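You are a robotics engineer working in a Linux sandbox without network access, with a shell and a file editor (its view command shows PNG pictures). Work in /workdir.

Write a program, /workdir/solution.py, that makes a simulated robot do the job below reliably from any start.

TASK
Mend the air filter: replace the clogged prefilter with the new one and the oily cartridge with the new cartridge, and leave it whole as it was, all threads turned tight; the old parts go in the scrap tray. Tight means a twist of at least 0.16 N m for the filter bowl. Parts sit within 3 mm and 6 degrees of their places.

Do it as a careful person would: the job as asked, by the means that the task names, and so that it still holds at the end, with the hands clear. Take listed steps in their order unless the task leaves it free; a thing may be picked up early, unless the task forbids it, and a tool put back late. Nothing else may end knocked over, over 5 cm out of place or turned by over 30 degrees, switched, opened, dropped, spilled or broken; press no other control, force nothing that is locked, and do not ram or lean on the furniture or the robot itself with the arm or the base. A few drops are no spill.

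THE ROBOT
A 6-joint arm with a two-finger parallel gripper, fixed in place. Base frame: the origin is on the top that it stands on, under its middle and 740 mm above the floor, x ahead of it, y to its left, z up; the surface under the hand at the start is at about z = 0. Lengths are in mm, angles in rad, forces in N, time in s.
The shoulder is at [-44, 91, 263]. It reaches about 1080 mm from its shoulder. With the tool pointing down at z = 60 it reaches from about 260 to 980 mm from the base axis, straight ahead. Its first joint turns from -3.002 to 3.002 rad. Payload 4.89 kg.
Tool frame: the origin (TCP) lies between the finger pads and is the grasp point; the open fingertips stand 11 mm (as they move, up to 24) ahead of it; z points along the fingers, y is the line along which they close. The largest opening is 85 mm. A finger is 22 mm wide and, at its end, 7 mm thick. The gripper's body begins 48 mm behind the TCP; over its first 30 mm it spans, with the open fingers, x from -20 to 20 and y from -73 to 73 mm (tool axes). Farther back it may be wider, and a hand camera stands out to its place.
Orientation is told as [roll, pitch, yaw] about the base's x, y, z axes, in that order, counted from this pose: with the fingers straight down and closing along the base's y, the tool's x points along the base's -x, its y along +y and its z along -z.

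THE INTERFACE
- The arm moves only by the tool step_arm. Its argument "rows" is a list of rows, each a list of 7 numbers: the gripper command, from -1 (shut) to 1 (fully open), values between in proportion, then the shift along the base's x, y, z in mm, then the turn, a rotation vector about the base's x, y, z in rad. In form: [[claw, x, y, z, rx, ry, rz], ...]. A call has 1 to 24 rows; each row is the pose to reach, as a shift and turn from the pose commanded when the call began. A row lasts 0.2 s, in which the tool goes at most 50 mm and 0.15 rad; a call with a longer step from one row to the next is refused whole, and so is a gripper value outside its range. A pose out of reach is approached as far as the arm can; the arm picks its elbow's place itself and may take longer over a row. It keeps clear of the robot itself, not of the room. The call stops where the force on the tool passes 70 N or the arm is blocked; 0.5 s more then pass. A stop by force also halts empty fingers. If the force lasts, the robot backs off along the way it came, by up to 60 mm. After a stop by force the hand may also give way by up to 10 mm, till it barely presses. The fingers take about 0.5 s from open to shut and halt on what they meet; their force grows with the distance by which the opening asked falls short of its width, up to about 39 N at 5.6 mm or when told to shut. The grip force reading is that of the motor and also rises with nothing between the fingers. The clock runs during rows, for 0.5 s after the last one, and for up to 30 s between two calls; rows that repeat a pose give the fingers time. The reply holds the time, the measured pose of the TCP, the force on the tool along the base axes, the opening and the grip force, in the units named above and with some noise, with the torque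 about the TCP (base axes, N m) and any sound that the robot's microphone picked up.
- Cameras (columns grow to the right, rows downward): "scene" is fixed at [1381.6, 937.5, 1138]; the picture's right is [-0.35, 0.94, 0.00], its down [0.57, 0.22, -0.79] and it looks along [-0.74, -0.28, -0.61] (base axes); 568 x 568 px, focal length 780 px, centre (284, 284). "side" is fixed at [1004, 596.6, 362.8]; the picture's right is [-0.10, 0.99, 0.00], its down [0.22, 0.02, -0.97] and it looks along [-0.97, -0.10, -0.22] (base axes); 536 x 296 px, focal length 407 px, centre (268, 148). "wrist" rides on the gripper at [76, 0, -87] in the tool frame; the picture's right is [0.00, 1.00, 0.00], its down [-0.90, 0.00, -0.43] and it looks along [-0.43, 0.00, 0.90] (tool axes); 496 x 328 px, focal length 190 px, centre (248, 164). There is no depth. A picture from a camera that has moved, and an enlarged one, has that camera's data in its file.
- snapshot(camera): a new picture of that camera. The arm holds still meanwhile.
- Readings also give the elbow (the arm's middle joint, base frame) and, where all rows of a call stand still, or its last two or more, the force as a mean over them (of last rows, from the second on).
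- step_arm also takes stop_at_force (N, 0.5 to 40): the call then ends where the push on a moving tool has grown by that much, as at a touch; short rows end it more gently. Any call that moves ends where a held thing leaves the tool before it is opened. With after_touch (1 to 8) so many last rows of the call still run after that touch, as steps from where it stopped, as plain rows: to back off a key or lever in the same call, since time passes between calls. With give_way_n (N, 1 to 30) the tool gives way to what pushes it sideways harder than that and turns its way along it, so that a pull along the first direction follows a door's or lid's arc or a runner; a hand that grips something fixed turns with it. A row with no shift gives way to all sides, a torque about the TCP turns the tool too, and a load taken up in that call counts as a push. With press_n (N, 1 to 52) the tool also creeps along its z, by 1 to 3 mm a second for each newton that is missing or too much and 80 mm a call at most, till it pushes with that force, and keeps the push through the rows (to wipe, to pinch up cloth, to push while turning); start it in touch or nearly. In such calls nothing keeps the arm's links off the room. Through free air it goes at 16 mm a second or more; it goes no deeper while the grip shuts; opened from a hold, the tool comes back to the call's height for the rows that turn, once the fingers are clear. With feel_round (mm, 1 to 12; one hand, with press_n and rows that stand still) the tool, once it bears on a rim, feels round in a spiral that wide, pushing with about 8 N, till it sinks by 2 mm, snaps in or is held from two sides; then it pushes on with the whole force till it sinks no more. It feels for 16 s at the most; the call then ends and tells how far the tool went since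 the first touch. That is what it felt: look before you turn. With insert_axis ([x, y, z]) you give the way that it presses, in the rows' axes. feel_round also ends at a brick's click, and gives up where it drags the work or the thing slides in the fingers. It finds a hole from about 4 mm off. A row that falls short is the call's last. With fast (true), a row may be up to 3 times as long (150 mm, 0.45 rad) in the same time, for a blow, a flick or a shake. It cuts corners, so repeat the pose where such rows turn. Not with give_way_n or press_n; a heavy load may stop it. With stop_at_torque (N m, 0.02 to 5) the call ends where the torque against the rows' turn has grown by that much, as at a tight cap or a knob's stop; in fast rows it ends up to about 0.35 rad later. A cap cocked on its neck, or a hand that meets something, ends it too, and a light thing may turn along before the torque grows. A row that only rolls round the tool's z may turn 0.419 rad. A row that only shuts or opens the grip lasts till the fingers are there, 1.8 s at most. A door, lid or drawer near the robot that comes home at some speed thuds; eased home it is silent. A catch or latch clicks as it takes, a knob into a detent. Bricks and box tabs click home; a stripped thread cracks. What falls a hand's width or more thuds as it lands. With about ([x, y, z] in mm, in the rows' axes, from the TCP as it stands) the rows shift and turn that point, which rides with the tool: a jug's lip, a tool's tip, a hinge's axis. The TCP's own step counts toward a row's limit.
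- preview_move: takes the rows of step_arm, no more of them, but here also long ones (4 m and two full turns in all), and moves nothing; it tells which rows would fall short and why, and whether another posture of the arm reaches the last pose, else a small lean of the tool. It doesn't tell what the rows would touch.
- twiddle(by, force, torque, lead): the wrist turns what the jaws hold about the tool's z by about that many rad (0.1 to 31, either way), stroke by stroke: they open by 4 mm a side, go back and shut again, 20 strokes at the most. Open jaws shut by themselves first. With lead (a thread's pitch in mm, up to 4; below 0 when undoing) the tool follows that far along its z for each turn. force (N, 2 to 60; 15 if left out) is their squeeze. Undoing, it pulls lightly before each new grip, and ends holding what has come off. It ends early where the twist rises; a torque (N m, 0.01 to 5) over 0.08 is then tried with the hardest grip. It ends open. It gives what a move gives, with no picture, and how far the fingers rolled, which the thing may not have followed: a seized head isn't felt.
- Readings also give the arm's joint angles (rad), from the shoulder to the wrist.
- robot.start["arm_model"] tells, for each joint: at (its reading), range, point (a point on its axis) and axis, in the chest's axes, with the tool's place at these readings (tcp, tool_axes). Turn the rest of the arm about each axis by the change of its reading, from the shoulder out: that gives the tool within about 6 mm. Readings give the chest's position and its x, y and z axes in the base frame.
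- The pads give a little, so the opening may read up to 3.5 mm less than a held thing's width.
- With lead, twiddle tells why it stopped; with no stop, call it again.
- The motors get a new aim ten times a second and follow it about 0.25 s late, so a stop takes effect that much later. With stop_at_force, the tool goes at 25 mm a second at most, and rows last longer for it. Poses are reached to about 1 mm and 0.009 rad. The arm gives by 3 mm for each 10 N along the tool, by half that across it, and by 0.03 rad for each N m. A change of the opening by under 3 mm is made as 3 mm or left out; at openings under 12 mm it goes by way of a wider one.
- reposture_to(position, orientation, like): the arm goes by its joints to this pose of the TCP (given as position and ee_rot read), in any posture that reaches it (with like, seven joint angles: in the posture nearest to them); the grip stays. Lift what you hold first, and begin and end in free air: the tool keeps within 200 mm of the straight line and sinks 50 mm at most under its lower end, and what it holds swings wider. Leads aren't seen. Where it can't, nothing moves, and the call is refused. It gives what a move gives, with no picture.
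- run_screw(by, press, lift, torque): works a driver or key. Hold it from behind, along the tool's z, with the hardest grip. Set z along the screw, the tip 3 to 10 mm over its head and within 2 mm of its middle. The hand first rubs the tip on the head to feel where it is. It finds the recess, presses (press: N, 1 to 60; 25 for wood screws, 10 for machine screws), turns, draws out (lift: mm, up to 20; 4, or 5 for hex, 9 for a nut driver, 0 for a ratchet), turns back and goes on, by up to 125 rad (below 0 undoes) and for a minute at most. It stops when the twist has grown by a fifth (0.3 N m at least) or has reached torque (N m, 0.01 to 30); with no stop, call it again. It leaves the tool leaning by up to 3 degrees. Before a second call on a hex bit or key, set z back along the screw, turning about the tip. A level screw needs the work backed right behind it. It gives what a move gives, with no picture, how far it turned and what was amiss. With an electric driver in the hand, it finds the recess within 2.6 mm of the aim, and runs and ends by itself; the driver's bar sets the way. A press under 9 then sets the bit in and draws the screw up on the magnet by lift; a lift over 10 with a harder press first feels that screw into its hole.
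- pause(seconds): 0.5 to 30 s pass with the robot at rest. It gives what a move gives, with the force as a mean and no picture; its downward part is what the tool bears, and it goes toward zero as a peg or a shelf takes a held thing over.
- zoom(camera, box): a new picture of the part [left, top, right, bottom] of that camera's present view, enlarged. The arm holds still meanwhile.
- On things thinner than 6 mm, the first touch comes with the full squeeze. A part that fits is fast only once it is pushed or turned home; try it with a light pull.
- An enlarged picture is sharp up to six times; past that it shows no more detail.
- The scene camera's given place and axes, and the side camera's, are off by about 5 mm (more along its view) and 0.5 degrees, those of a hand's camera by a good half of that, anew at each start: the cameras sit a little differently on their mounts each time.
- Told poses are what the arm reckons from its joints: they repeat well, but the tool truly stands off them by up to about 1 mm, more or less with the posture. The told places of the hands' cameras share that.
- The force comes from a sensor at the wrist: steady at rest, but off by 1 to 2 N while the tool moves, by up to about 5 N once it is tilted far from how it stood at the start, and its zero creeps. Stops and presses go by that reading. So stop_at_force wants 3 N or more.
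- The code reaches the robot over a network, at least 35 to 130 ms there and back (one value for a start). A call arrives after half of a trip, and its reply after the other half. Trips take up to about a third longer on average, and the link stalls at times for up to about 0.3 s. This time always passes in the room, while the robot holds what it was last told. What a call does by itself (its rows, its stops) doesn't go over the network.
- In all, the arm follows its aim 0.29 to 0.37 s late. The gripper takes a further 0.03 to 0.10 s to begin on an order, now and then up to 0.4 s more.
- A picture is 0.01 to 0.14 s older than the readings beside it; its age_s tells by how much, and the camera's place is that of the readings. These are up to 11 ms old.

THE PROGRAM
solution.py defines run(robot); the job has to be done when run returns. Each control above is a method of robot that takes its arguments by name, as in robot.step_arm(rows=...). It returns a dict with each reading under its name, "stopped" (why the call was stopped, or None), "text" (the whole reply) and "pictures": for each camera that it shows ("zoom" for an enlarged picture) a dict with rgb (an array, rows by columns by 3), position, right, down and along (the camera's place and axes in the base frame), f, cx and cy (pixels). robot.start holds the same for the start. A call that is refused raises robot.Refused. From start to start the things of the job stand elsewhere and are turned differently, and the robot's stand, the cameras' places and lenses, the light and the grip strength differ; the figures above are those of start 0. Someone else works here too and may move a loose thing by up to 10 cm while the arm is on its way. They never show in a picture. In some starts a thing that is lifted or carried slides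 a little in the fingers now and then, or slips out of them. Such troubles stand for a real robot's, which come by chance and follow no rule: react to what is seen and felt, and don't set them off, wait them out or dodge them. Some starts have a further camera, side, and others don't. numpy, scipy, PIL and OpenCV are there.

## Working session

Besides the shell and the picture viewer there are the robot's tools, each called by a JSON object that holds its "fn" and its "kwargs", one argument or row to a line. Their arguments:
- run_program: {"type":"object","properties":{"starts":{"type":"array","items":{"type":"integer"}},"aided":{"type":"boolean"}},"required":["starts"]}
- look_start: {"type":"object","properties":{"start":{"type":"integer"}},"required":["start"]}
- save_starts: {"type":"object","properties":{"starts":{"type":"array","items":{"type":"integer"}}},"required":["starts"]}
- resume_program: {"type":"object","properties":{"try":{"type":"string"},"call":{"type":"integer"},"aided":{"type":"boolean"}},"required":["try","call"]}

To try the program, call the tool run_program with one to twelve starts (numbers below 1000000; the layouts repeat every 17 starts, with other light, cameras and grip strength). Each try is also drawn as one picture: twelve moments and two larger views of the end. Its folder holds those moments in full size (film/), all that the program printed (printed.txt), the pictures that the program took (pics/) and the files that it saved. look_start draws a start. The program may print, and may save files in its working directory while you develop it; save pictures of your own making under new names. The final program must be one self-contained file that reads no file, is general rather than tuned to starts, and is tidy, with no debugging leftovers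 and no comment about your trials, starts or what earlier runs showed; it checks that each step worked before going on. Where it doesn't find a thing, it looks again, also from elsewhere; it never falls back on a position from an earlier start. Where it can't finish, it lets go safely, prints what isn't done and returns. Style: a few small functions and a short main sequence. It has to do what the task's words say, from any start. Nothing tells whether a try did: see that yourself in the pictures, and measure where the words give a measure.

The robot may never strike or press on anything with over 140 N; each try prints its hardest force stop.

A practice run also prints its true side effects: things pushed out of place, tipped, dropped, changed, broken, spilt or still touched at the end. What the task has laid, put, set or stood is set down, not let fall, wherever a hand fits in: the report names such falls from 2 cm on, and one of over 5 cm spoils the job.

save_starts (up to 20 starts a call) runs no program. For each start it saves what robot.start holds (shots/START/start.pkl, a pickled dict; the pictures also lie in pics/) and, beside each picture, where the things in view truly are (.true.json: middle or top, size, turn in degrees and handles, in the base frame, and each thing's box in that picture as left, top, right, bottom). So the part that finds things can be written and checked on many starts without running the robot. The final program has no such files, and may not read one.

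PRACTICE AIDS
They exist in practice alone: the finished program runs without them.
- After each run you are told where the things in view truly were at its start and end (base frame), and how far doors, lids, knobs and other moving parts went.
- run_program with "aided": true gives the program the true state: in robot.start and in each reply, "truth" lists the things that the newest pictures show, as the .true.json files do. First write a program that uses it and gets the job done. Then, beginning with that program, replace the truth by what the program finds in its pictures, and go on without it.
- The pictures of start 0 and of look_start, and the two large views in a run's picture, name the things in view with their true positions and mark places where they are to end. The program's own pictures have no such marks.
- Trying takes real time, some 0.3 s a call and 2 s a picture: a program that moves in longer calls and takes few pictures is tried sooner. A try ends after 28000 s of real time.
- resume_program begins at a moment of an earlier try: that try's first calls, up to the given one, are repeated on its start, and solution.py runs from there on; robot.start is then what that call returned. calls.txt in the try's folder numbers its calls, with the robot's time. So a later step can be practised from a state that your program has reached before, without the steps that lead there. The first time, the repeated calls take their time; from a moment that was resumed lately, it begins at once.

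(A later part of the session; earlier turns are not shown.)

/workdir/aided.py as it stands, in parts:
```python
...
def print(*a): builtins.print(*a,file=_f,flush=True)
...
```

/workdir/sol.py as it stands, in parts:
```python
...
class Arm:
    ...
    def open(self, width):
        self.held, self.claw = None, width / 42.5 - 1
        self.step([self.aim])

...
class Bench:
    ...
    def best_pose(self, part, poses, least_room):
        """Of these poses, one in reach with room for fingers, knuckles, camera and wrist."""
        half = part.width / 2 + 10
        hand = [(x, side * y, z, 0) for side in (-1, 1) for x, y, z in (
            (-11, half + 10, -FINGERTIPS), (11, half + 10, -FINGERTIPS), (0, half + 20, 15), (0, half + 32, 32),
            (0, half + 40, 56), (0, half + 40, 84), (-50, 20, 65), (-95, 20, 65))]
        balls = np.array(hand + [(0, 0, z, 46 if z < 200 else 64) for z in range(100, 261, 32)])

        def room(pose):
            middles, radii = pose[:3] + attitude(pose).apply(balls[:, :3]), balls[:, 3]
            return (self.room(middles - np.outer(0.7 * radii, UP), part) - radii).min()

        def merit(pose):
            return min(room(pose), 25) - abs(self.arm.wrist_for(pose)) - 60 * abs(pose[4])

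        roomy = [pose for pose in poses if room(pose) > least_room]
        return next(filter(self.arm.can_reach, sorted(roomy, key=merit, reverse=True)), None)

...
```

```bash
cd /workdir && sed -n 760,1090p sol.py
```

```text
    def locate(self, station, part):
        """Find a part whose place is not known: on its post if that is open, or else round the head."""
        if part.place is not None or part.on_post or part is self.arm.held:
            return
        if not station.bowl.on_post and self.fell_on_post(station, part):
            return
        for least, views in ((0.3, islice(self.overviews(), 2)), (0.1, self.overviews())):
            for view in views:
                if any(self.examine(part, view, pixel) for pixel in self.candidates(view, part, least)):
                    return
        raise Setback(f"the {part.name} was not found")

    def sight_post(self, station):
        """Go over a post and measure its place by what is on it."""
        for _ in range(2):
            self.arm.travel(hand_pose(station.post, 0 * UP, station.yaw))
            post, score, _ = self.sight(station.shape(), station.post, 8)
            if score > SEEN:
                station.post = post
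                return
            self.follow_head()
        raise Setback("the post does not look as it should")

    def follow_head(self):
        """Find the posts afresh after the head has shifted."""
        if self.measure_block(self.centre):
            for station in self.stations:
                inward = self.along * np.sign(self.along @ heading(station.yaw))
                station.post, station.yaw = self.centre - POST_SPACING / 2 * inward, bearing(inward)

    def sight_held(self):
        """The upright held part's foot in the hand's frame, and its score."""
        arm = self.arm
        foot, score, view = self.sight(arm.held.shape, arm.position + attitude(arm.pose).apply(arm.grasp), 4)
        as_at_start = self.lens.told_eye + view.told_axes @ (foot - view.told_eye) @ self.lens.told_axes
        return attitude(self.lens_pose).inv().apply(as_at_start - self.lens_pose[:3]), score


# ---------------------------------------------------------------- taking and setting down

def pull_test(arm, slack):
    """Lift a little; tells whether what is held comes along. If not, the hand goes back."""
    start = arm.aim[2]
    for _ in range(3):
        arm.move([0, 0, 1.5, 0, 0, 0])
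        if slack - arm.lift > 4:
            arm.move([0, 0, start - arm.aim[2], 0, 0, 0])
            return False
    return True


def unscrew(arm, bowl):
    for stroke in range(TRIES):
        if stroke:
            arm.open(bowl.width + 12)
            arm.rewind(WRIST_LIMIT)
        slack = arm.lift
        arm.close_on(bowl)
        if stroke:
            arm.screw(arm.wrist + WRIST_LIMIT)
        if pull_test(arm, slack):
            return
    raise Setback("the bowl does not come off")


def pull_off(arm, part):
    """Draw a part up until it gives way; a brisk start keeps a baffle from clicking back in."""
    slack = arm.lift
    arm.close_on(part)
    start = arm.position[2]
    for rise in [4] + 7 * [2]:
        arm.move([0, 0, rise, 0, 0, 0])
        if arm.position[2] > start + 5:
            break
    if slack - arm.lift > 4:
        arm.move([0, 0, start - arm.aim[2], 0, 0, 0], speed=2)
        raise Setback(f"the {part.name} does not come off")


def take_from_post(bench, station, part):
    arm = bench.arm
    arm.rise()
    arm.open(part.width + 20)
    bench.sight_post(station)
    arm.go(hand_pose(station.post, -(part.level + part.height + FINGERTIPS + 4) * UP, station.yaw))
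    if arm.touch(part.level + part.grip, speed=5, force=8):
        raise Setback(f"the fingers met something beside the {part.name}")
    (unscrew if part is station.bowl else pull_off)(arm, part)
    part.on_post = part.perched = False


def grip_pose(part, yaw, lean):
    """The pose in which a loose part is gripped; a lying one leaves no choice of yaw or lean."""
    if part.stands:
        return hand_pose(part.place + 8 * UP, (8 - part.grip) * UP, yaw, lean)
    underside = part.place + part.height / 2 * part.axis - part.width / 2 * UP
    return np.r_[underside + (FINGERTIPS + 2) * UP, 0, 0, bearing(-part.axis)]


def take_from_bench(bench, part):
    """Grip a loose part, with a small lean if the arm needs one to get at it."""
    arm = bench.arm
    arm.rise()
    arm.open(part.width + 20)
    choices = [(yaw, lean) for yaw in YAWS for lean in (0, -0.25, 0.25)] if part.stands else [(0, 0)]
    pose = bench.best_pose(part, [grip_pose(part, *choice) for choice in choices], least_room=-20)
    if pose is None:
        part.place = None
        raise Setback(f"the hand cannot get at the {part.name}")
    arm.travel(pose)
    for reach in (12, 3):
        bench.confirm(part, reach)
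        pose = grip_pose(part, pose[5], pose[4])
        arm.go(at_height(pose, pose[2] + part.height + FINGERTIPS + 12 - part.grip))
    foot, part.place = part.place, None
    if arm.touch(pose[2], speed=5, force=8) and (part.stands or arm.position[2] > pose[2] + 0.4 * part.width):
        raise Setback(f"the fingers met something beside the {part.name}")
    arm.close_on(part)
    arm.grasp, arm.lean = arm.to_hand(foot), pose[4] + math.acos(part.axis[2])


def pick_up(bench, station, part):
    """Get the part into the hand, wherever it is."""
    bench.locate(station, part)
    if part.on_post:
        take_from_post(bench, station, part)
    elif part is not bench.arm.held:
        take_from_bench(bench, part)


def set_down(bench, spot, pose):
    """Stand the held part at the spot, by touch, and draw the hand clear."""
    arm, part = bench.arm, bench.arm.held
    arm.travel(pose)
    if arm.touch(pose[2] + 22, speed=5, force=8):
        bench.free &= apart(bench.cells, spot) > 30
        raise Setback(f"something is in the way of the {part.name}")
    if not arm.touch(pose[2] - 14):
        raise Setback(f"there is no floor under the {part.name}")
    arm.open(part.width + 16)
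    part.place, part.axis = spot, UP
    arm.rise()


def pose_over(bench, spot, floor_colour, least_room):
    """Carry the held part over a spot; gives the pose that stands it there, if the spot is bare.

    A hand that has to lean far leans away from the base, so that the arm's wrist stays high.
    """
    arm, part = bench.arm, bench.arm.held
    lean = min(arm.lean, MOST_LEAN)
    yaws = [yaw for yaw in YAWS if lean < 0.3 or abs(wrap(yaw - bearing(spot))) < 0.9]
    pose = bench.best_pose(part, [hand_pose(spot, arm.grasp, yaw, lean) for yaw in yaws], least_room)
    if pose is None:
        return None
    if lean > 0.3:
        return pose
    arm.travel(pose)
    bare = bench.snapshot().shows(floor_colour, grid(spot, part.radius, CELL)).mean() > 0.9
    return pose if bare else None


def park(bench, near):
    """Stand the held part on a bare piece of the board."""
    for least_room in (5, -8):
        for spot in bench.free_spots(bench.arm.held, near):
            pose = pose_over(bench, spot, TAN, least_room)
            if pose is not None:
                set_down(bench, spot, pose)
                return
    raise Setback(f"there is no room for the {bench.arm.held.name}")


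# ---------------------------------------------------------------- the steps of the job

def put_aside(bench, station, part):
    pick_up(bench, station, part)
    park(bench, station.post)


def fetch(bench, station, part):
    """Take a fresh grip on the part, standing it up first if it lies or the hand had to lean."""
    for _ in range(TRIES):
        if bench.arm.held:
            park(bench, station.post)
        pick_up(bench, station, part)
        if not bench.arm.lean:
            return
    raise Setback(f"the {part.name} cannot be gripped squarely")


def scrap(bench, station, part):
    bench.locate(station, part)
    if part.place is not None and bench.outside(bench.tray, part.place) < 0:
        return
    fetch(bench, station, part)
    centre, along, _ = bench.tray
    for shift in (-22, 22, 0):
        spot = centre + shift * along + TRAY_FLOOR_Z * UP
        if all(apart(spot, p.place) > 35 for p in bench.parts() if p.place is not None and p is not part):
            pose = pose_over(bench, spot, TRAY_RED, least_room=-8)
            if pose is not None:
                set_down(bench, spot, pose)
                return
    bench.survey()
    raise Setback("found no room in the scrap tray")


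def lower_onto_post(arm, part, proud):
    """Lower a part until it bears, at most so far over its seat; feel for the post if it catches."""
    home = part.seat + part.grip
    met = arm.touch(home - 7, speed=1.5)
    if met and arm.position[2] > home + proud:
        arm.press(10, rows=2, feel_round=3)
    if not met or arm.position[2] > home + proud:
        raise Setback(f"the {part.name} missed the post")


def snap_on(arm, baffle):
    slack, arm.heard = arm.lift, ""
    lower_onto_post(arm, baffle, proud=4.5)
    for force in (30, 42):
        arm.press(force, rows=10)
        arm.press(2, rows=5)
        if "snap" in arm.heard or not pull_test(arm, slack):
            return
    raise Setback("the baffle does not snap on")


def screw_on(arm, bowl):
    slack = arm.state["torque"][2]
    lower_onto_post(arm, bowl, proud=8)
    bowl.on_post = True
    turned = twist = 0
    while twist < TIGHT and turned < 25:
        angle = 0.25 if twist < 0.1 else 0.03
        if arm.wrist + angle > WRIST_LIMIT:
            arm.open(bowl.width + 12)
            arm.rewind(-WRIST_LIMIT)
            slack = arm.state["torque"][2]
            arm.close_on(bowl)
        arm.screw(-angle)
        turned += angle
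        twist = max(twist, arm.state["torque"][2] - slack)
    if twist < TIGHT or turned < 10:
        raise Setback("the bowl does not screw down")


def mount(bench, station, part):
    """Fetch a part, line it up with the post and fit it."""
    arm = bench.arm
    fetch(bench, station, part)
    gripped, clarity = bench.sight_held()
    bench.sight_post(station)
    carried, score = bench.sight_held()
    limit = 1.8 if part is station.bowl else 3
    if apart(carried, gripped) > limit or apart(gripped, 0 * UP) > 3 or score < max(0.5 * clarity, 0.2):
        raise Setback(f"the {part.name} sits askew in the fingers")
    arm.grasp = (gripped + carried) / 2
    arm.go(hand_pose(station.post + 118 * UP, arm.grasp, arm.aim[5]))
    if part is station.bowl:
        screw_on(arm, part)
    elif part is station.baffle:
        snap_on(arm, part)
    else:
        lower_onto_post(arm, part, proud=2.5)
    arm.open(part.width + 14)
    part.on_post = True
    arm.rise()


def look_round(bench):
    bench.survey()
    for station in bench.stations:
        station.new.place = None
        bench.locate(station, station.new)


def attempt(step, bench, *arguments):
    """Run a step, and again after each setback, up to TRIES times."""
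    for tries_left in reversed(range(TRIES)):
        try:
            step(bench, *arguments)
            return
        except Setback as setback:
            held = bench.arm.held
            if held and held.on_post:
                bench.arm.open(held.width + 12)
            if not tries_left:
                raise
            print(f"Trying again: {setback}.")


def let_go(bench):
    """Set down whatever is held, on the board if there is room, and take the hand out of the way."""
    arm = bench.arm
    try:
        if arm.held:
            with suppress(Setback):
                park(bench, bench.centre)
        if arm.held:
            arm.touch(FINGERTIPS, speed=5)
            arm.open(arm.held.width + 16)
        arm.rise()
    except (Setback, bench.robot.Refused) as problem:
        print(f"The hand could not be cleared: {problem}.")


def run(robot):
    bench = Bench(robot)
    to_do = ["replace the prefilter", "replace the cartridge"]
    try:
        attempt(Bench.find_head, bench)
        for station in bench.stations:
            attempt(look_round, bench)
            attempt(put_aside, bench, station, station.bowl)
            attempt(put_aside, bench, station, station.baffle)
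            attempt(scrap, bench, station, station.old)
            for part in (station.new, station.baffle, station.bowl):
                attempt(mount, bench, station, part)
            to_do.pop(0)
        bench.arm.rise(SURVEY_Z)
    except (Setback, robot.Refused) as problem:
        let_go(bench)
        print(f"Stopped, because {problem}. Not done: {', '.join(to_do)}.")
```

{"fn": "run_program", "kwargs": {
  "starts": [75,58,61,55,57,63,41,70],
  "aided": true
}}

```text
start 75: the program ran to its end; ended at 519 s after 300 calls; force stops 0; side effects: none; picture: runs/040_start75/film.png
truly, at the start (base frame, mm): new prefilter middle [571.0, -240.0, 23.0], turned 30.0 degrees; new cartridge middle [391.0, -399.0, 23.0], turned -151.0 degrees; baffle middle [392.0, -263.0, 107.0], turned 180.0 degrees; filter bowl middle [392.0, -263.0, 104.0], turned 180.0 degrees; baffle middle [308.0, -263.0, 107.0], turned 180.0 degrees; filter bowl middle [308.0, -263.0, 104.0], turned 180.0 degrees; clogged prefilter middle [392.0, -263.0, 82.0], turned 180.0 degrees; oily cartridge middle [308.0, -263.0, 82.0], turned 180.0 degrees; f scrap top [135.0, -373.0, 10.0], turned 180.0 degrees; scrap tray middle [135.0, -373.0, 20.0], turned 180.0 degrees; air filter leaflet middle [340.0, -573.0, 133.0], turned 179.0 degrees; filter head middle [350.0, -263.0, 57.0], turned 180.0 degrees; air filter board middle [350.0, -308.0, 3.0], turned 180.0 degrees
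truly, at the end (base frame, mm): new prefilter middle [393.0, -263.0, 82.0], turned -115.0 degrees; new cartridge middle [391.0, -400.0, 23.0], turned -151.0 degrees; baffle middle [393.0, -263.0, 107.0], turned 179.0 degrees; filter bowl middle [393.0, -263.0, 104.0], turned -31.0 degrees; baffle middle [309.0, -263.0, 107.0], turned -180.0 degrees; filter bowl middle [309.0, -263.0, 104.0], turned -180.0 degrees; clogged prefilter middle [120.0, -372.0, 27.0], turned 180.0 degrees; oily cartridge middle [309.0, -263.0, 82.0], turned -180.0 degrees; f scrap top [135.0, -373.0, 10.0], turned 180.0 degrees; filter head middle [351.0, -263.0, 57.0], turned -180.0 degrees; air filter board middle [350.0, -309.0, 3.0], turned 180.0 degrees; air filter leaflet middle [340.0, -573.0, 133.0], turned 179.0 degrees; scrap tray middle [135.0, -373.0, 20.0], turned 180.0 degrees
176 FORCED DROP bowl ['travel', 'rise', 'go']
177 Trying again: the bowl slipped out of the fingers.
191 Trying again: the bowl is not where it was.
HALF DONE
calls 300 t 518.6

start 58: the program ran to its end; ended at 483 s after 289 calls; force stops 0; side effects: none; picture: runs/040_start58/film.png
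truly, at the start (base frame, mm): new prefilter middle [571.0, -240.0, 23.0], turned 30.0 degrees; new cartridge middle [391.0, -399.0, 23.0], turned -151.0 degrees; baffle middle [392.0, -263.0, 107.0], turned 180.0 degrees; filter bowl middle [392.0, -263.0, 104.0], turned 180.0 degrees; baffle middle [308.0, -263.0, 107.0], turned 180.0 degrees; filter bowl middle [308.0, -263.0, 104.0], turned 180.0 degrees; clogged prefilter middle [392.0, -263.0, 82.0], turned 180.0 degrees; oily cartridge middle [308.0, -263.0, 82.0], turned 180.0 degrees; f scrap top [135.0, -373.0, 10.0], turned 180.0 degrees; filter head middle [350.0, -263.0, 57.0], turned 180.0 degrees; air filter leaflet middle [340.0, -573.0, 133.0], turned 179.0 degrees; air filter board middle [350.0, -308.0, 3.0], turned 180.0 degrees; scrap tray middle [135.0, -373.0, 20.0], turned 180.0 degrees
truly, at the end (base frame, mm): new prefilter middle [390.0, -265.0, 82.0], turned -100.0 degrees; new cartridge middle [390.0, -399.0, 23.0], turned -151.0 degrees; baffle middle [390.0, -264.0, 107.0], turned -179.0 degrees; filter bowl middle [390.0, -264.0, 104.0], turned -50.0 degrees; baffle middle [306.0, -264.0, 107.0], turned 180.0 degrees; filter bowl middle [306.0, -264.0, 104.0], turned 180.0 degrees; clogged prefilter middle [160.0, -369.0, 27.0], turned -180.0 degrees; oily cartridge middle [307.0, -264.0, 82.0], turned 180.0 degrees; f scrap top [134.0, -373.0, 10.0], turned 180.0 degrees; filter head middle [348.0, -264.0, 57.0], turned 180.0 degrees; air filter board middle [349.0, -308.0, 3.0], turned 180.0 degrees; air filter leaflet middle [340.0, -573.0, 133.0], turned 179.0 degrees; scrap tray middle [134.0, -373.0, 20.0], turned 180.0 degrees
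135 FORCED DROP new prefilter ['travel', 'rise', 'go']
136 Trying again: the new prefilter slipped out of the fingers.
HALF DONE
calls 289 t 482.7

start 61: the program ran to its end; ended at 544 s after 313 calls; force stops 0; side effects: none; picture: runs/040_start61/film.png
truly, at the start (base frame, mm): new prefilter middle [576.0, -376.0, 23.0], turned 3.0 degrees; new cartridge middle [500.0, -336.0, 23.0], turned -144.0 degrees; baffle middle [392.0, -213.0, 107.0], turned 180.0 degrees; filter bowl middle [392.0, -213.0, 104.0], turned 180.0 degrees; baffle middle [308.0, -213.0, 107.0], turned 180.0 degrees; filter bowl middle [308.0, -213.0, 104.0], turned 180.0 degrees; clogged prefilter middle [392.0, -213.0, 82.0], turned 180.0 degrees; oily cartridge middle [308.0, -213.0, 82.0], turned 180.0 degrees; f scrap top [135.0, -323.0, 10.0], turned 180.0 degrees; filter head middle [350.0, -213.0, 57.0], turned 180.0 degrees; air filter board middle [350.0, -258.0, 3.0], turned 180.0 degrees; air filter leaflet middle [322.0, -523.0, 133.0], turned 177.0 degrees; scrap tray middle [135.0, -323.0, 20.0], turned 180.0 degrees
truly, at the end (base frame, mm): new prefilter middle [392.0, -214.0, 82.0], turned -168.0 degrees; new cartridge middle [500.0, -337.0, 23.0], turned -144.0 degrees; baffle middle [392.0, -214.0, 107.0], turned 180.0 degrees; filter bowl middle [392.0, -214.0, 104.0], turned -24.0 degrees; baffle middle [308.0, -214.0, 107.0], turned 180.0 degrees; filter bowl middle [308.0, -214.0, 104.0], turned 180.0 degrees; clogged prefilter middle [160.0, -321.0, 27.0], turned -179.0 degrees; oily cartridge middle [308.0, -214.0, 82.0], turned 180.0 degrees; filter head middle [350.0, -214.0, 57.0], turned 180.0 degrees; air filter board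 middle [350.0, -259.0, 3.0], turned 180.0 degrees; air filter leaflet middle [322.0, -523.0, 133.0], turned 177.0 degrees; scrap tray middle [135.0, -323.0, 20.0], turned 180.0 degrees
137 FORCED DROP new prefilter ['travel', 'rise', 'go']
138 Trying again: the new prefilter slipped out of the fingers.
HALF DONE
calls 313 t 543.7

start 55: the program ran to its end; ended at 469 s after 292 calls; force stops 0; side effects: none; picture: runs/040_start55/film.png
truly, at the start (base frame, mm): new prefilter middle [64.0, 355.0, 23.0], turned 68.0 degrees; new cartridge middle [-74.0, 477.0, 23.0], turned 148.0 degrees; baffle middle [173.0, 475.0, 107.0], turned 45.0 degrees; filter bowl middle [173.0, 475.0, 104.0], turned 45.0 degrees; baffle middle [233.0, 534.0, 107.0], turned 45.0 degrees; filter bowl middle [233.0, 534.0, 104.0], turned 45.0 degrees; clogged prefilter middle [173.0, 475.0, 82.0], turned 45.0 degrees; oily cartridge middle [233.0, 534.0, 82.0], turned 45.0 degrees; f scrap top [277.0, 734.0, 10.0], turned 45.0 degrees; filter head middle [203.0, 504.0, 57.0], turned 45.0 degrees; air filter board middle [171.0, 536.0, 3.0], turned 45.0 degrees; air filter leaflet middle [-1.0, 751.0, 133.0], turned 45.0 degrees; scrap tray middle [277.0, 734.0, 20.0], turned 45.0 degrees
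truly, at the end (base frame, mm): new prefilter middle [173.0, 475.0, 82.0], turned 45.0 degrees; new cartridge middle [-74.0, 478.0, 23.0], turned 148.0 degrees; baffle middle [173.0, 475.0, 107.0], turned 45.0 degrees; filter bowl middle [173.0, 475.0, 104.0], turned -52.0 degrees; baffle middle [233.0, 534.0, 107.0], turned 45.0 degrees; filter bowl middle [233.0, 534.0, 104.0], turned 45.0 degrees; clogged prefilter middle [262.0, 714.0, 27.0], turned 46.0 degrees; oily cartridge middle [233.0, 534.0, 82.0], turned 45.0 degrees; f scrap top [277.0, 734.0, 10.0], turned 45.0 degrees; filter head middle [203.0, 505.0, 57.0], turned 45.0 degrees; air filter board middle [171.0, 536.0, 3.0], turned 45.0 degrees; scrap tray middle [277.0, 734.0, 20.0], turned 45.0 degrees; air filter leaflet middle [-1.0, 751.0, 133.0], turned 45.0 degrees
177 FORCED DROP bowl ['travel', 'rise', 'go']
178 Trying again: the bowl slipped out of the fingers.
HALF DONE
calls 292 t 469.2

start 57: the program ran to its end; ended at 538 s after 334 calls; force stops 0; side effects: none; picture: runs/040_start57/film.png
truly, at the start (base frame, mm): new prefilter middle [165.0, -322.0, 23.0], turned 88.0 degrees; new cartridge middle [354.0, -367.0, 23.0], turned 159.0 degrees; baffle middle [213.0, -458.0, 107.0], turned -90.0 degrees; filter bowl middle [213.0, -458.0, 104.0], turned -90.0 degrees; baffle middle [213.0, -542.0, 107.0], turned -90.0 degrees; filter bowl middle [213.0, -542.0, 104.0], turned -90.0 degrees; clogged prefilter middle [213.0, -458.0, 82.0], turned -90.0 degrees; oily cartridge middle [213.0, -542.0, 82.0], turned -90.0 degrees; f scrap top [323.0, -715.0, 10.0], turned -90.0 degrees; filter head middle [213.0, -500.0, 57.0], turned -90.0 degrees; air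 filter board middle [258.0, -500.0, 3.0], turned -90.0 degrees; air filter leaflet middle [524.0, -495.0, 133.0], turned -89.0 degrees; scrap tray middle [323.0, -715.0, 20.0], turned -90.0 degrees
truly, at the end (base frame, mm): new prefilter middle [213.0, -459.0, 82.0], turned 157.0 degrees; new cartridge middle [354.0, -368.0, 23.0], turned 159.0 degrees; baffle middle [213.0, -459.0, 107.0], turned -81.0 degrees; filter bowl middle [213.0, -459.0, 104.0], turned -167.0 degrees; baffle middle [213.0, -543.0, 107.0], turned -90.0 degrees; filter bowl middle [213.0, -543.0, 104.0], turned -90.0 degrees; clogged prefilter middle [320.0, -733.0, 27.0], turned -83.0 degrees; oily cartridge middle [213.0, -543.0, 82.0], turned -90.0 degrees; f scrap top [323.0, -716.0, 10.0], turned -90.0 degrees; filter head middle [213.0, -501.0, 57.0], turned -90.0 degrees; air filter board middle [258.0, -501.0, 3.0], turned -90.0 degrees; air filter leaflet middle [524.0, -495.0, 133.0], turned -89.0 degrees; scrap tray middle [323.0, -716.0, 20.0], turned -90.0 degrees
140 FORCED DROP new prefilter ['travel', 'rise', 'go']
141 Trying again: the new prefilter slipped out of the fingers.
155 Trying again: the new prefilter is not where it was.
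HALF DONE
calls 334 t 537.5

start 63: the program ran to its end; ended at 490 s after 301 calls; force stops 0; side effects: none; picture: runs/040_start63/film.png
truly, at the start (base frame, mm): new prefilter middle [98.0, 365.0, 23.0], turned -78.0 degrees; new cartridge middle [33.0, 548.0, 23.0], turned -153.0 degrees; baffle middle [173.0, 475.0, 107.0], turned 45.0 degrees; filter bowl middle [173.0, 475.0, 104.0], turned 45.0 degrees; baffle middle [233.0, 534.0, 107.0], turned 45.0 degrees; filter bowl middle [233.0, 534.0, 104.0], turned 45.0 degrees; clogged prefilter middle [173.0, 475.0, 82.0], turned 45.0 degrees; oily cartridge middle [233.0, 534.0, 82.0], turned 45.0 degrees; f scrap top [277.0, 734.0, 10.0], turned 45.0 degrees; filter head middle [203.0, 504.0, 57.0], turned 45.0 degrees; air filter board middle [171.0, 536.0, 3.0], turned 45.0 degrees
truly, at the end (base frame, mm): new prefilter middle [172.0, 473.0, 82.0], turned -106.0 degrees; new cartridge middle [33.0, 548.0, 23.0], turned -153.0 degrees; baffle middle [172.0, 473.0, 107.0], turned 45.0 degrees; filter bowl middle [172.0, 473.0, 104.0], turned -50.0 degrees; baffle middle [232.0, 533.0, 107.0], turned 45.0 degrees; filter bowl middle [232.0, 533.0, 104.0], turned 45.0 degrees; clogged prefilter middle [259.0, 713.0, 27.0], turned 58.0 degrees; oily cartridge middle [232.0, 533.0, 82.0], turned 45.0 degrees; f scrap top [277.0, 734.0, 10.0], turned 45.0 degrees; filter head middle [202.0, 503.0, 57.0], turned 45.0 degrees; air filter board middle [171.0, 536.0, 3.0], turned 45.0 degrees; scrap tray middle [277.0, 734.0, 20.0], turned 45.0 degrees; air filter leaflet middle [19.0, 756.0, 133.0], turned 44.0 degrees
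138 FORCED DROP new prefilter ['travel', 'rise', 'go']
139 Trying again: the new prefilter slipped out of the fingers.
153 Trying again: the new prefilter is not where it was.
HALF DONE
calls 301 t 490.0

start 41: the program ran to its end; ended at 485 s after 283 calls; force stops 0; side effects: none; picture: runs/040_start41/film.png
truly, at the start (base frame, mm): new prefilter middle [571.0, -240.0, 23.0], turned 30.0 degrees; new cartridge middle [391.0, -399.0, 23.0], turned -150.0 degrees; baffle middle [392.0, -263.0, 107.0], turned 180.0 degrees; filter bowl middle [392.0, -263.0, 104.0], turned 180.0 degrees; baffle middle [308.0, -263.0, 107.0], turned 180.0 degrees; filter bowl middle [308.0, -263.0, 104.0], turned 180.0 degrees; clogged prefilter middle [392.0, -263.0, 82.0], turned -180.0 degrees; oily cartridge middle [308.0, -263.0, 82.0], turned -180.0 degrees; f scrap top [135.0, -373.0, 10.0], turned 180.0 degrees; scrap tray middle [135.0, -373.0, 20.0], turned 180.0 degrees; air filter leaflet middle [340.0, -573.0, 133.0], turned 179.0 degrees; filter head middle [350.0, -263.0, 57.0], turned 180.0 degrees; air filter board middle [350.0, -308.0, 3.0], turned 180.0 degrees
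truly, at the end (base frame, mm): new prefilter middle [391.0, -263.0, 82.0], turned -98.0 degrees; new cartridge middle [391.0, -399.0, 23.0], turned -151.0 degrees; baffle middle [391.0, -263.0, 107.0], turned -179.0 degrees; filter bowl middle [391.0, -263.0, 104.0], turned -18.0 degrees; baffle middle [307.0, -263.0, 107.0], turned -180.0 degrees; filter bowl middle [307.0, -263.0, 104.0], turned -180.0 degrees; clogged prefilter middle [118.0, -370.0, 27.0], turned 180.0 degrees; oily cartridge middle [307.0, -263.0, 82.0], turned -180.0 degrees; f scrap top [135.0, -373.0, 10.0], turned 180.0 degrees; filter head middle [349.0, -263.0, 57.0], turned -180.0 degrees; air filter board middle [350.0, -308.0, 3.0], turned 180.0 degrees; air filter leaflet middle [340.0, -573.0, 133.0], turned 179.0 degrees; scrap tray middle [135.0, -373.0, 20.0], turned 180.0 degrees
135 FORCED DROP new prefilter ['travel', 'rise', 'go']
136 Trying again: the new prefilter slipped out of the fingers.
HALF DONE
calls 283 t 485.1

start 70: the program ran to its end; ended at 529 s after 312 calls; force stops 0; side effects: none; picture: runs/040_start70/film.png
truly, at the start (base frame, mm): new prefilter middle [443.0, -296.0, 23.0], turned 140.0 degrees; new cartridge middle [381.0, -477.0, 23.0], turned 18.0 degrees; baffle middle [263.0, -508.0, 107.0], turned -90.0 degrees; filter bowl middle [263.0, -508.0, 104.0], turned -90.0 degrees; baffle middle [263.0, -592.0, 107.0], turned -90.0 degrees; filter bowl middle [263.0, -592.0, 104.0], turned -90.0 degrees; clogged prefilter middle [263.0, -508.0, 82.0], turned -90.0 degrees; oily cartridge middle [263.0, -592.0, 82.0], turned -90.0 degrees; f scrap top [373.0, -765.0, 10.0], turned -90.0 degrees; filter head middle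 [263.0, -550.0, 57.0], turned -90.0 degrees; air filter board middle [308.0, -550.0, 3.0], turned -90.0 degrees; air filter leaflet middle [569.0, -551.0, 133.0], turned -90.0 degrees
truly, at the end (base frame, mm): new prefilter middle [263.0, -510.0, 82.0], turned -77.0 degrees; new cartridge middle [377.0, -480.0, 23.0], turned 22.0 degrees; baffle middle [263.0, -509.0, 107.0], turned -89.0 degrees; filter bowl middle [263.0, -509.0, 104.0], turned -173.0 degrees; baffle middle [263.0, -593.0, 107.0], turned -90.0 degrees; filter bowl middle [263.0, -593.0, 104.0], turned -90.0 degrees; clogged prefilter middle [370.0, -783.0, 27.0], turned -90.0 degrees; oily cartridge middle [263.0, -593.0, 82.0], turned -90.0 degrees; f scrap top [373.0, -766.0, 10.0], turned -90.0 degrees; filter head middle [263.0, -551.0, 57.0], turned -90.0 degrees; air filter board middle [308.0, -551.0, 3.0], turned -90.0 degrees; air filter leaflet middle [569.0, -551.0, 133.0], turned -90.0 degrees; scrap tray middle [373.0, -766.0, 20.0], turned -90.0 degrees
139 FORCED DROP new prefilter ['travel', 'rise', 'go']
140 Trying again: the new prefilter slipped out of the fingers.
165 Trying again: something is in the way of the new prefilter.
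HALF DONE
calls 312 t 529.1
```

```bash
cd /workdir && grep -nE "^(15[0-9]|16[0-9]|17[0-9]|18[0-9]) " runs/040_start70/out.txt | cut -c1-260
```

```text
139:150 M mount>fetch>pick_up>take_from_bench>open 1  t 250.5 [338.3, -549.7, 340.1] [-0.005, 0.003, 0.0] F [-0.7, 0.4, -0.8] T 0.0 w 45.5 j -1.319   
140:152 M mount>fetch>pick_up>take_from_bench>travel>go 12  t 253.6 [481.5, -320.7, 189.2] [0.0, 0.004, -1.119] F [0.3, 0.2, -0.4] T 0.01 w 45.5 j 0.213   
141:153 L mount>fetch>pick_up>take_from_bench>confirm foot [ 489.5  -335.18   12.5 ] axis [-0.43  0.9   0.  ] score 0.68 ('new prefilter', array([-0.86,  0.15,  0.5 ]), 90)
142:154 M mount>fetch>pick_up>take_from_bench>go 7  t 256.0 [482.2, -320.0, 62.7] [0.0, 0.004, -1.119] F [-0.3, 0.2, 0.4] T 0.02 w 45.5 j 0.215   
143:155 L mount>fetch>pick_up>take_from_bench>confirm foot [ 489.75 -335.28   12.5 ] axis [-0.43  0.9   0.  ] score 0.51 ('new prefilter', array([-0.61,  0.05,  0.5 ]), 90)
144:156 M mount>fetch>pick_up>take_from_bench>go 4  t 257.7 [482.2, -320.0, 62.8] [0.0, 0.004, -1.119] F [-0.4, 0.1, 0.4] T 0.01 w 45.5 j 0.215   
145:157 M mount>fetch>pick_up>take_from_bench>touch 9 {'stop_at_force': 8} t 260.2 [482.5, -320.3, 25.1] [0.0, 0.004, -1.119] F [-0.1, -0.5, -0.3] T 0.02 w 45.5 j 0.215   
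146:158 M mount>fetch>pick_up>take_from_bench>close_on 1  t 262.0 [482.4, -320.3, 25.2] [-0.004, 0.002, -1.121] F [0.0, -1.0, -0.5] T 0.04 w 24.1 j 0.216   
147:159 V mount>fetch>park>pose_over>best_pose>can_reach would fall short: row 4 (row 4: joint 3 at its end (1 is at the shoulder); short by 7.0 mm
148:161 M mount>fetch>park>set_down>travel>rise>go 12  t 265.8 [482.0, -319.9, 198.1] [-0.004, 0.0, -1.121] F [-0.5, -0.1, -1.1] T 0.02 w 24.1 j 0.216   
149:162 M mount>fetch>park>set_down>travel>go 13  t 269.1 [352.2, -530.9, 340.4] [0.002, 1.248, -1.571] F [1.5, 2.1, 2.5] T 0.09 w 24.1 j 0.065   
150:163 M mount>fetch>park>set_down>touch 20 {'stop_at_force': 8} t 273.9 [352.7, -530.6, 240.8] [0.002, 1.248, -1.569] F [1.3, 2.7, 2.3] T 0.06 w 24.1 j 0.065   
151:164 M mount>fetch>park>set_down>touch 20 {'stop_at_force': 8} t 278.6 [352.5, -531.2, 141.5] [0.002, 1.248, -1.569] F [1.9, 2.2, 2.1] T 0.14 w 24.1 j 0.065   
152:165 M mount>fetch>park>set_down>touch 20 {'stop_at_force': 8} t 283.3 [353.5, -531.6, 50.5] [-0.005, 1.248, -1.572] F [1.3, 2.2, 1.6] T 0.06 w 24.1 j 0.066 STOP stopped in row 20: the force on the tool changed by as much as was ask  
153:165 SAY Trying again: something is in the way of the new prefilter.
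154:167 M mount>fetch>park>set_down>travel>rise>go 18  t 288.3 [353.4, -531.6, 340.3] [-0.008, 1.246, -1.576] F [0.6, 2.2, 1.6] T -0.03 w 24.1 j 0.068   
155:168 M mount>fetch>park>set_down>travel>go 6  t 290.2 [413.2, -433.2, 340.6] [-0.008, 1.246, -1.576] F [0.9, 2.2, 2.4] T -0.01 w 24.1 j 0.105   
156:169 M mount>fetch>park>set_down>touch 20 {'stop_at_force': 8} t 294.9 [413.1, -433.1, 241.3] [-0.007, 1.246, -1.576] F [1.8, 2.3, 2.7] T 0.13 w 24.1 j 0.103   
157:170 M mount>fetch>park>set_down>touch 20 {'stop_at_force': 8} t 299.6 [413.1, -433.1, 142.3] [-0.008, 1.246, -1.576] F [1.8, 1.7, 1.6] T 0.12 w 24.1 j 0.103   
158:171 M mount>fetch>park>set_down>touch 20 {'stop_at_force': 8} t 304.3 [413.4, -433.0, 48.3] [-0.008, 1.246, -1.576] F [0.8, 2.6, 2.1] T -0.01 w 24.1 j 0.105   
159:172 M mount>fetch>park>set_down>touch 16 {'stop_at_force': 4} t 305.7 [413.6, -433.8, 44.0] [-0.01, 1.244, -1.578] F [1.5, 2.2, 3.5] T 0.07 w 24.1 j 0.105 STOP stopped in row 4: the force on the tool changed by as much as was aske  
160:173 M mount>fetch>park>set_down>open 1  t 306.8 [413.6, -433.8, 44.0] [-0.008, 1.244, -1.576] F [1.1, 1.6, 2.4] T 0.05 w 41.9 j 0.105   
161:174 M mount>fetch>park>set_down>rise>go 18  t 311.1 [413.4, -433.8, 339.8] [-0.008, 1.244, -1.576] F [0.5, 1.5, 1.6] T -0.04 w 41.9 j 0.105   
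162:175 M mount>fetch>pick_up>take_from_bench>open 1  t 312.3 [413.4, -433.8, 339.8] [-0.008, 1.244, -1.576] F [0.7, 1.8, 1.5] T -0.03 w 45.9 j 0.105   
163:177 M mount>fetch>pick_up>take_from_bench>travel>go 13  t 315.7 [412.6, -426.3, 340.0] [0.002, -0.002, -1.377] F [-0.2, -0.1, 0.0] T 0.03 w 45.9 j 0.251   
164:178 S mount>fetch>pick_up>take_from_bench>confirm foot [ 413.15 -432.08    6.  ] moved [ 0.6 -5.8] score 0.74 ('new prefilter', array([ 0.15, -0.08]), 180)
165:179 M mount>fetch>pick_up>take_from_bench>go 10  t 318.5 [413.3, -431.6, 76.1] [0.002, 0.0, -1.377] F [-0.3, -0.5, -0.9] T 0.01 w 45.9 j 0.248   
166:180 S mount>fetch>pick_up>take_from_bench>confirm foot [ 413.15 -432.03    6.  ] moved [0.   0.05] score 0.65 ('new prefilter', array([ 0.15, -0.03]), 180)
167:181 M mount>fetch>pick_up>take_from_bench>go 4  t 320.1 [413.3, -431.6, 76.1] [0.002, 0.0, -1.377] F [-0.2, -0.9, -0.9] T 0.01 w 45.9 j 0.248   
168:182 M mount>fetch>pick_up>take_from_bench>touch 9 {'stop_at_force': 8} t 322.6 [413.1, -432.2, 39.0] [0.002, 0.0, -1.377] F [0.2, 0.3, 0.1] T 0.02 w 45.9 j 0.248   
169:183 M mount>fetch>pick_up>take_from_bench>close_on 1  t 324.4 [413.1, -432.2, 39.1] [0.002, 0.0, -1.377] F [0.2, 0.0, 0.5] T 0.02 w 25.1 j 0.248   
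170:184 S mount>sight_held foot [ 412.6  -432.83    6.  ] moved [-0.55 -0.8 ] score 0.43 ('new prefilter', array([-0.4 , -0.83]), 180)
171:185 M mount>sight_post>travel>rise>go 11  t 327.3 [413.3, -432.1, 197.4] [0.002, 0.0, -1.377] F [-0.6, 0.0, -1.0] T 0.01 w 25.1 j 0.248   
172:186 M mount>sight_post>travel>go 8  t 329.6 [262.3, -508.3, 198.3] [-0.002, 0.002, -1.564] F [-0.2, 0.3, -0.6] T -0.02 w 25.1 j 0.124   
173:187 S mount>sight_post foot [ 262.31 -507.83    0.  ] moved [0.05 0.  ] score 0.69 ('new prefilter', array([0.31, 0.17]), 180)
174:188 S mount>sight_held foot [ 261.94 -508.37  165.2 ] moved [-0.3 -0.3] score 0.42 ('new prefilter', array([-0.06, -0.37]), 180)
175:189 M mount>go 5  t 331.5 [262.5, -507.9, 151.5] [-0.002, 0.002, -1.564] F [0.0, 0.0, -1.2] T 0.0 w 25.1 j 0.124   
```

View /workdir/runs/040_start70/film.png

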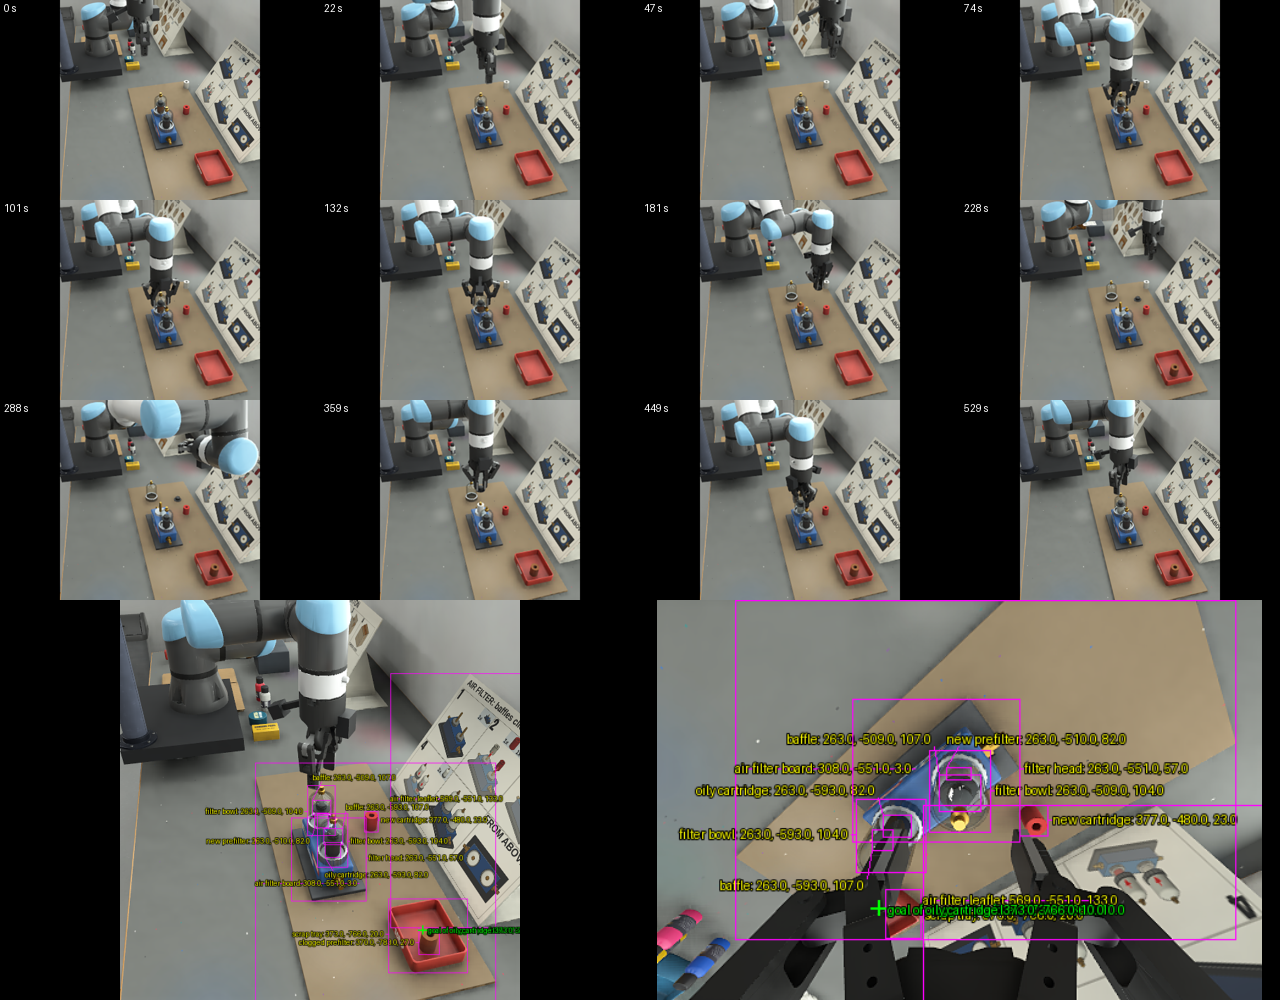

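```bash
cd /workdir && cp sol.py sol_v6.py && python - <<'E'
s=open('sol.py').read()
old="""        balls = np.array(hand + [(0, 0, z, 46 if z < 200 else 64) for z in range(100, 261, 32)])
"""
new="""        body = [(0, 0, 68 + 32 * i, radius) for i, radius in enumerate((38, 46, 46, 46, 46, 64, 64))]
        balls = np.array(hand + body)
"""
assert s.count(old)==1
s=s.replace(old,new)
open('sol.py','w').write(s)
print([(z,46 if z<200 else 64) for z in range(100,261,32)])
print([(68+32*i,r) for i,r in enumerate((38,46,46,46,46,64,64))])
E
python -m pyflakes sol.py 2>/dev/null; python -c "import ast;ast.parse(open('/workdir/sol.py').read())"; awk 'length>120' sol.py | wc -l; cp sol.py solution.py; cp sol.py sol_v7.py; cmp sol.py solution.py && echo same
```

```text
[(100, 46), (132, 46), (164, 46), (196, 46), (228, 64), (260, 64)]
[(68, 38), (100, 46), (132, 46), (164, 46), (196, 46), (228, 64), (260, 64)]
0
same
```

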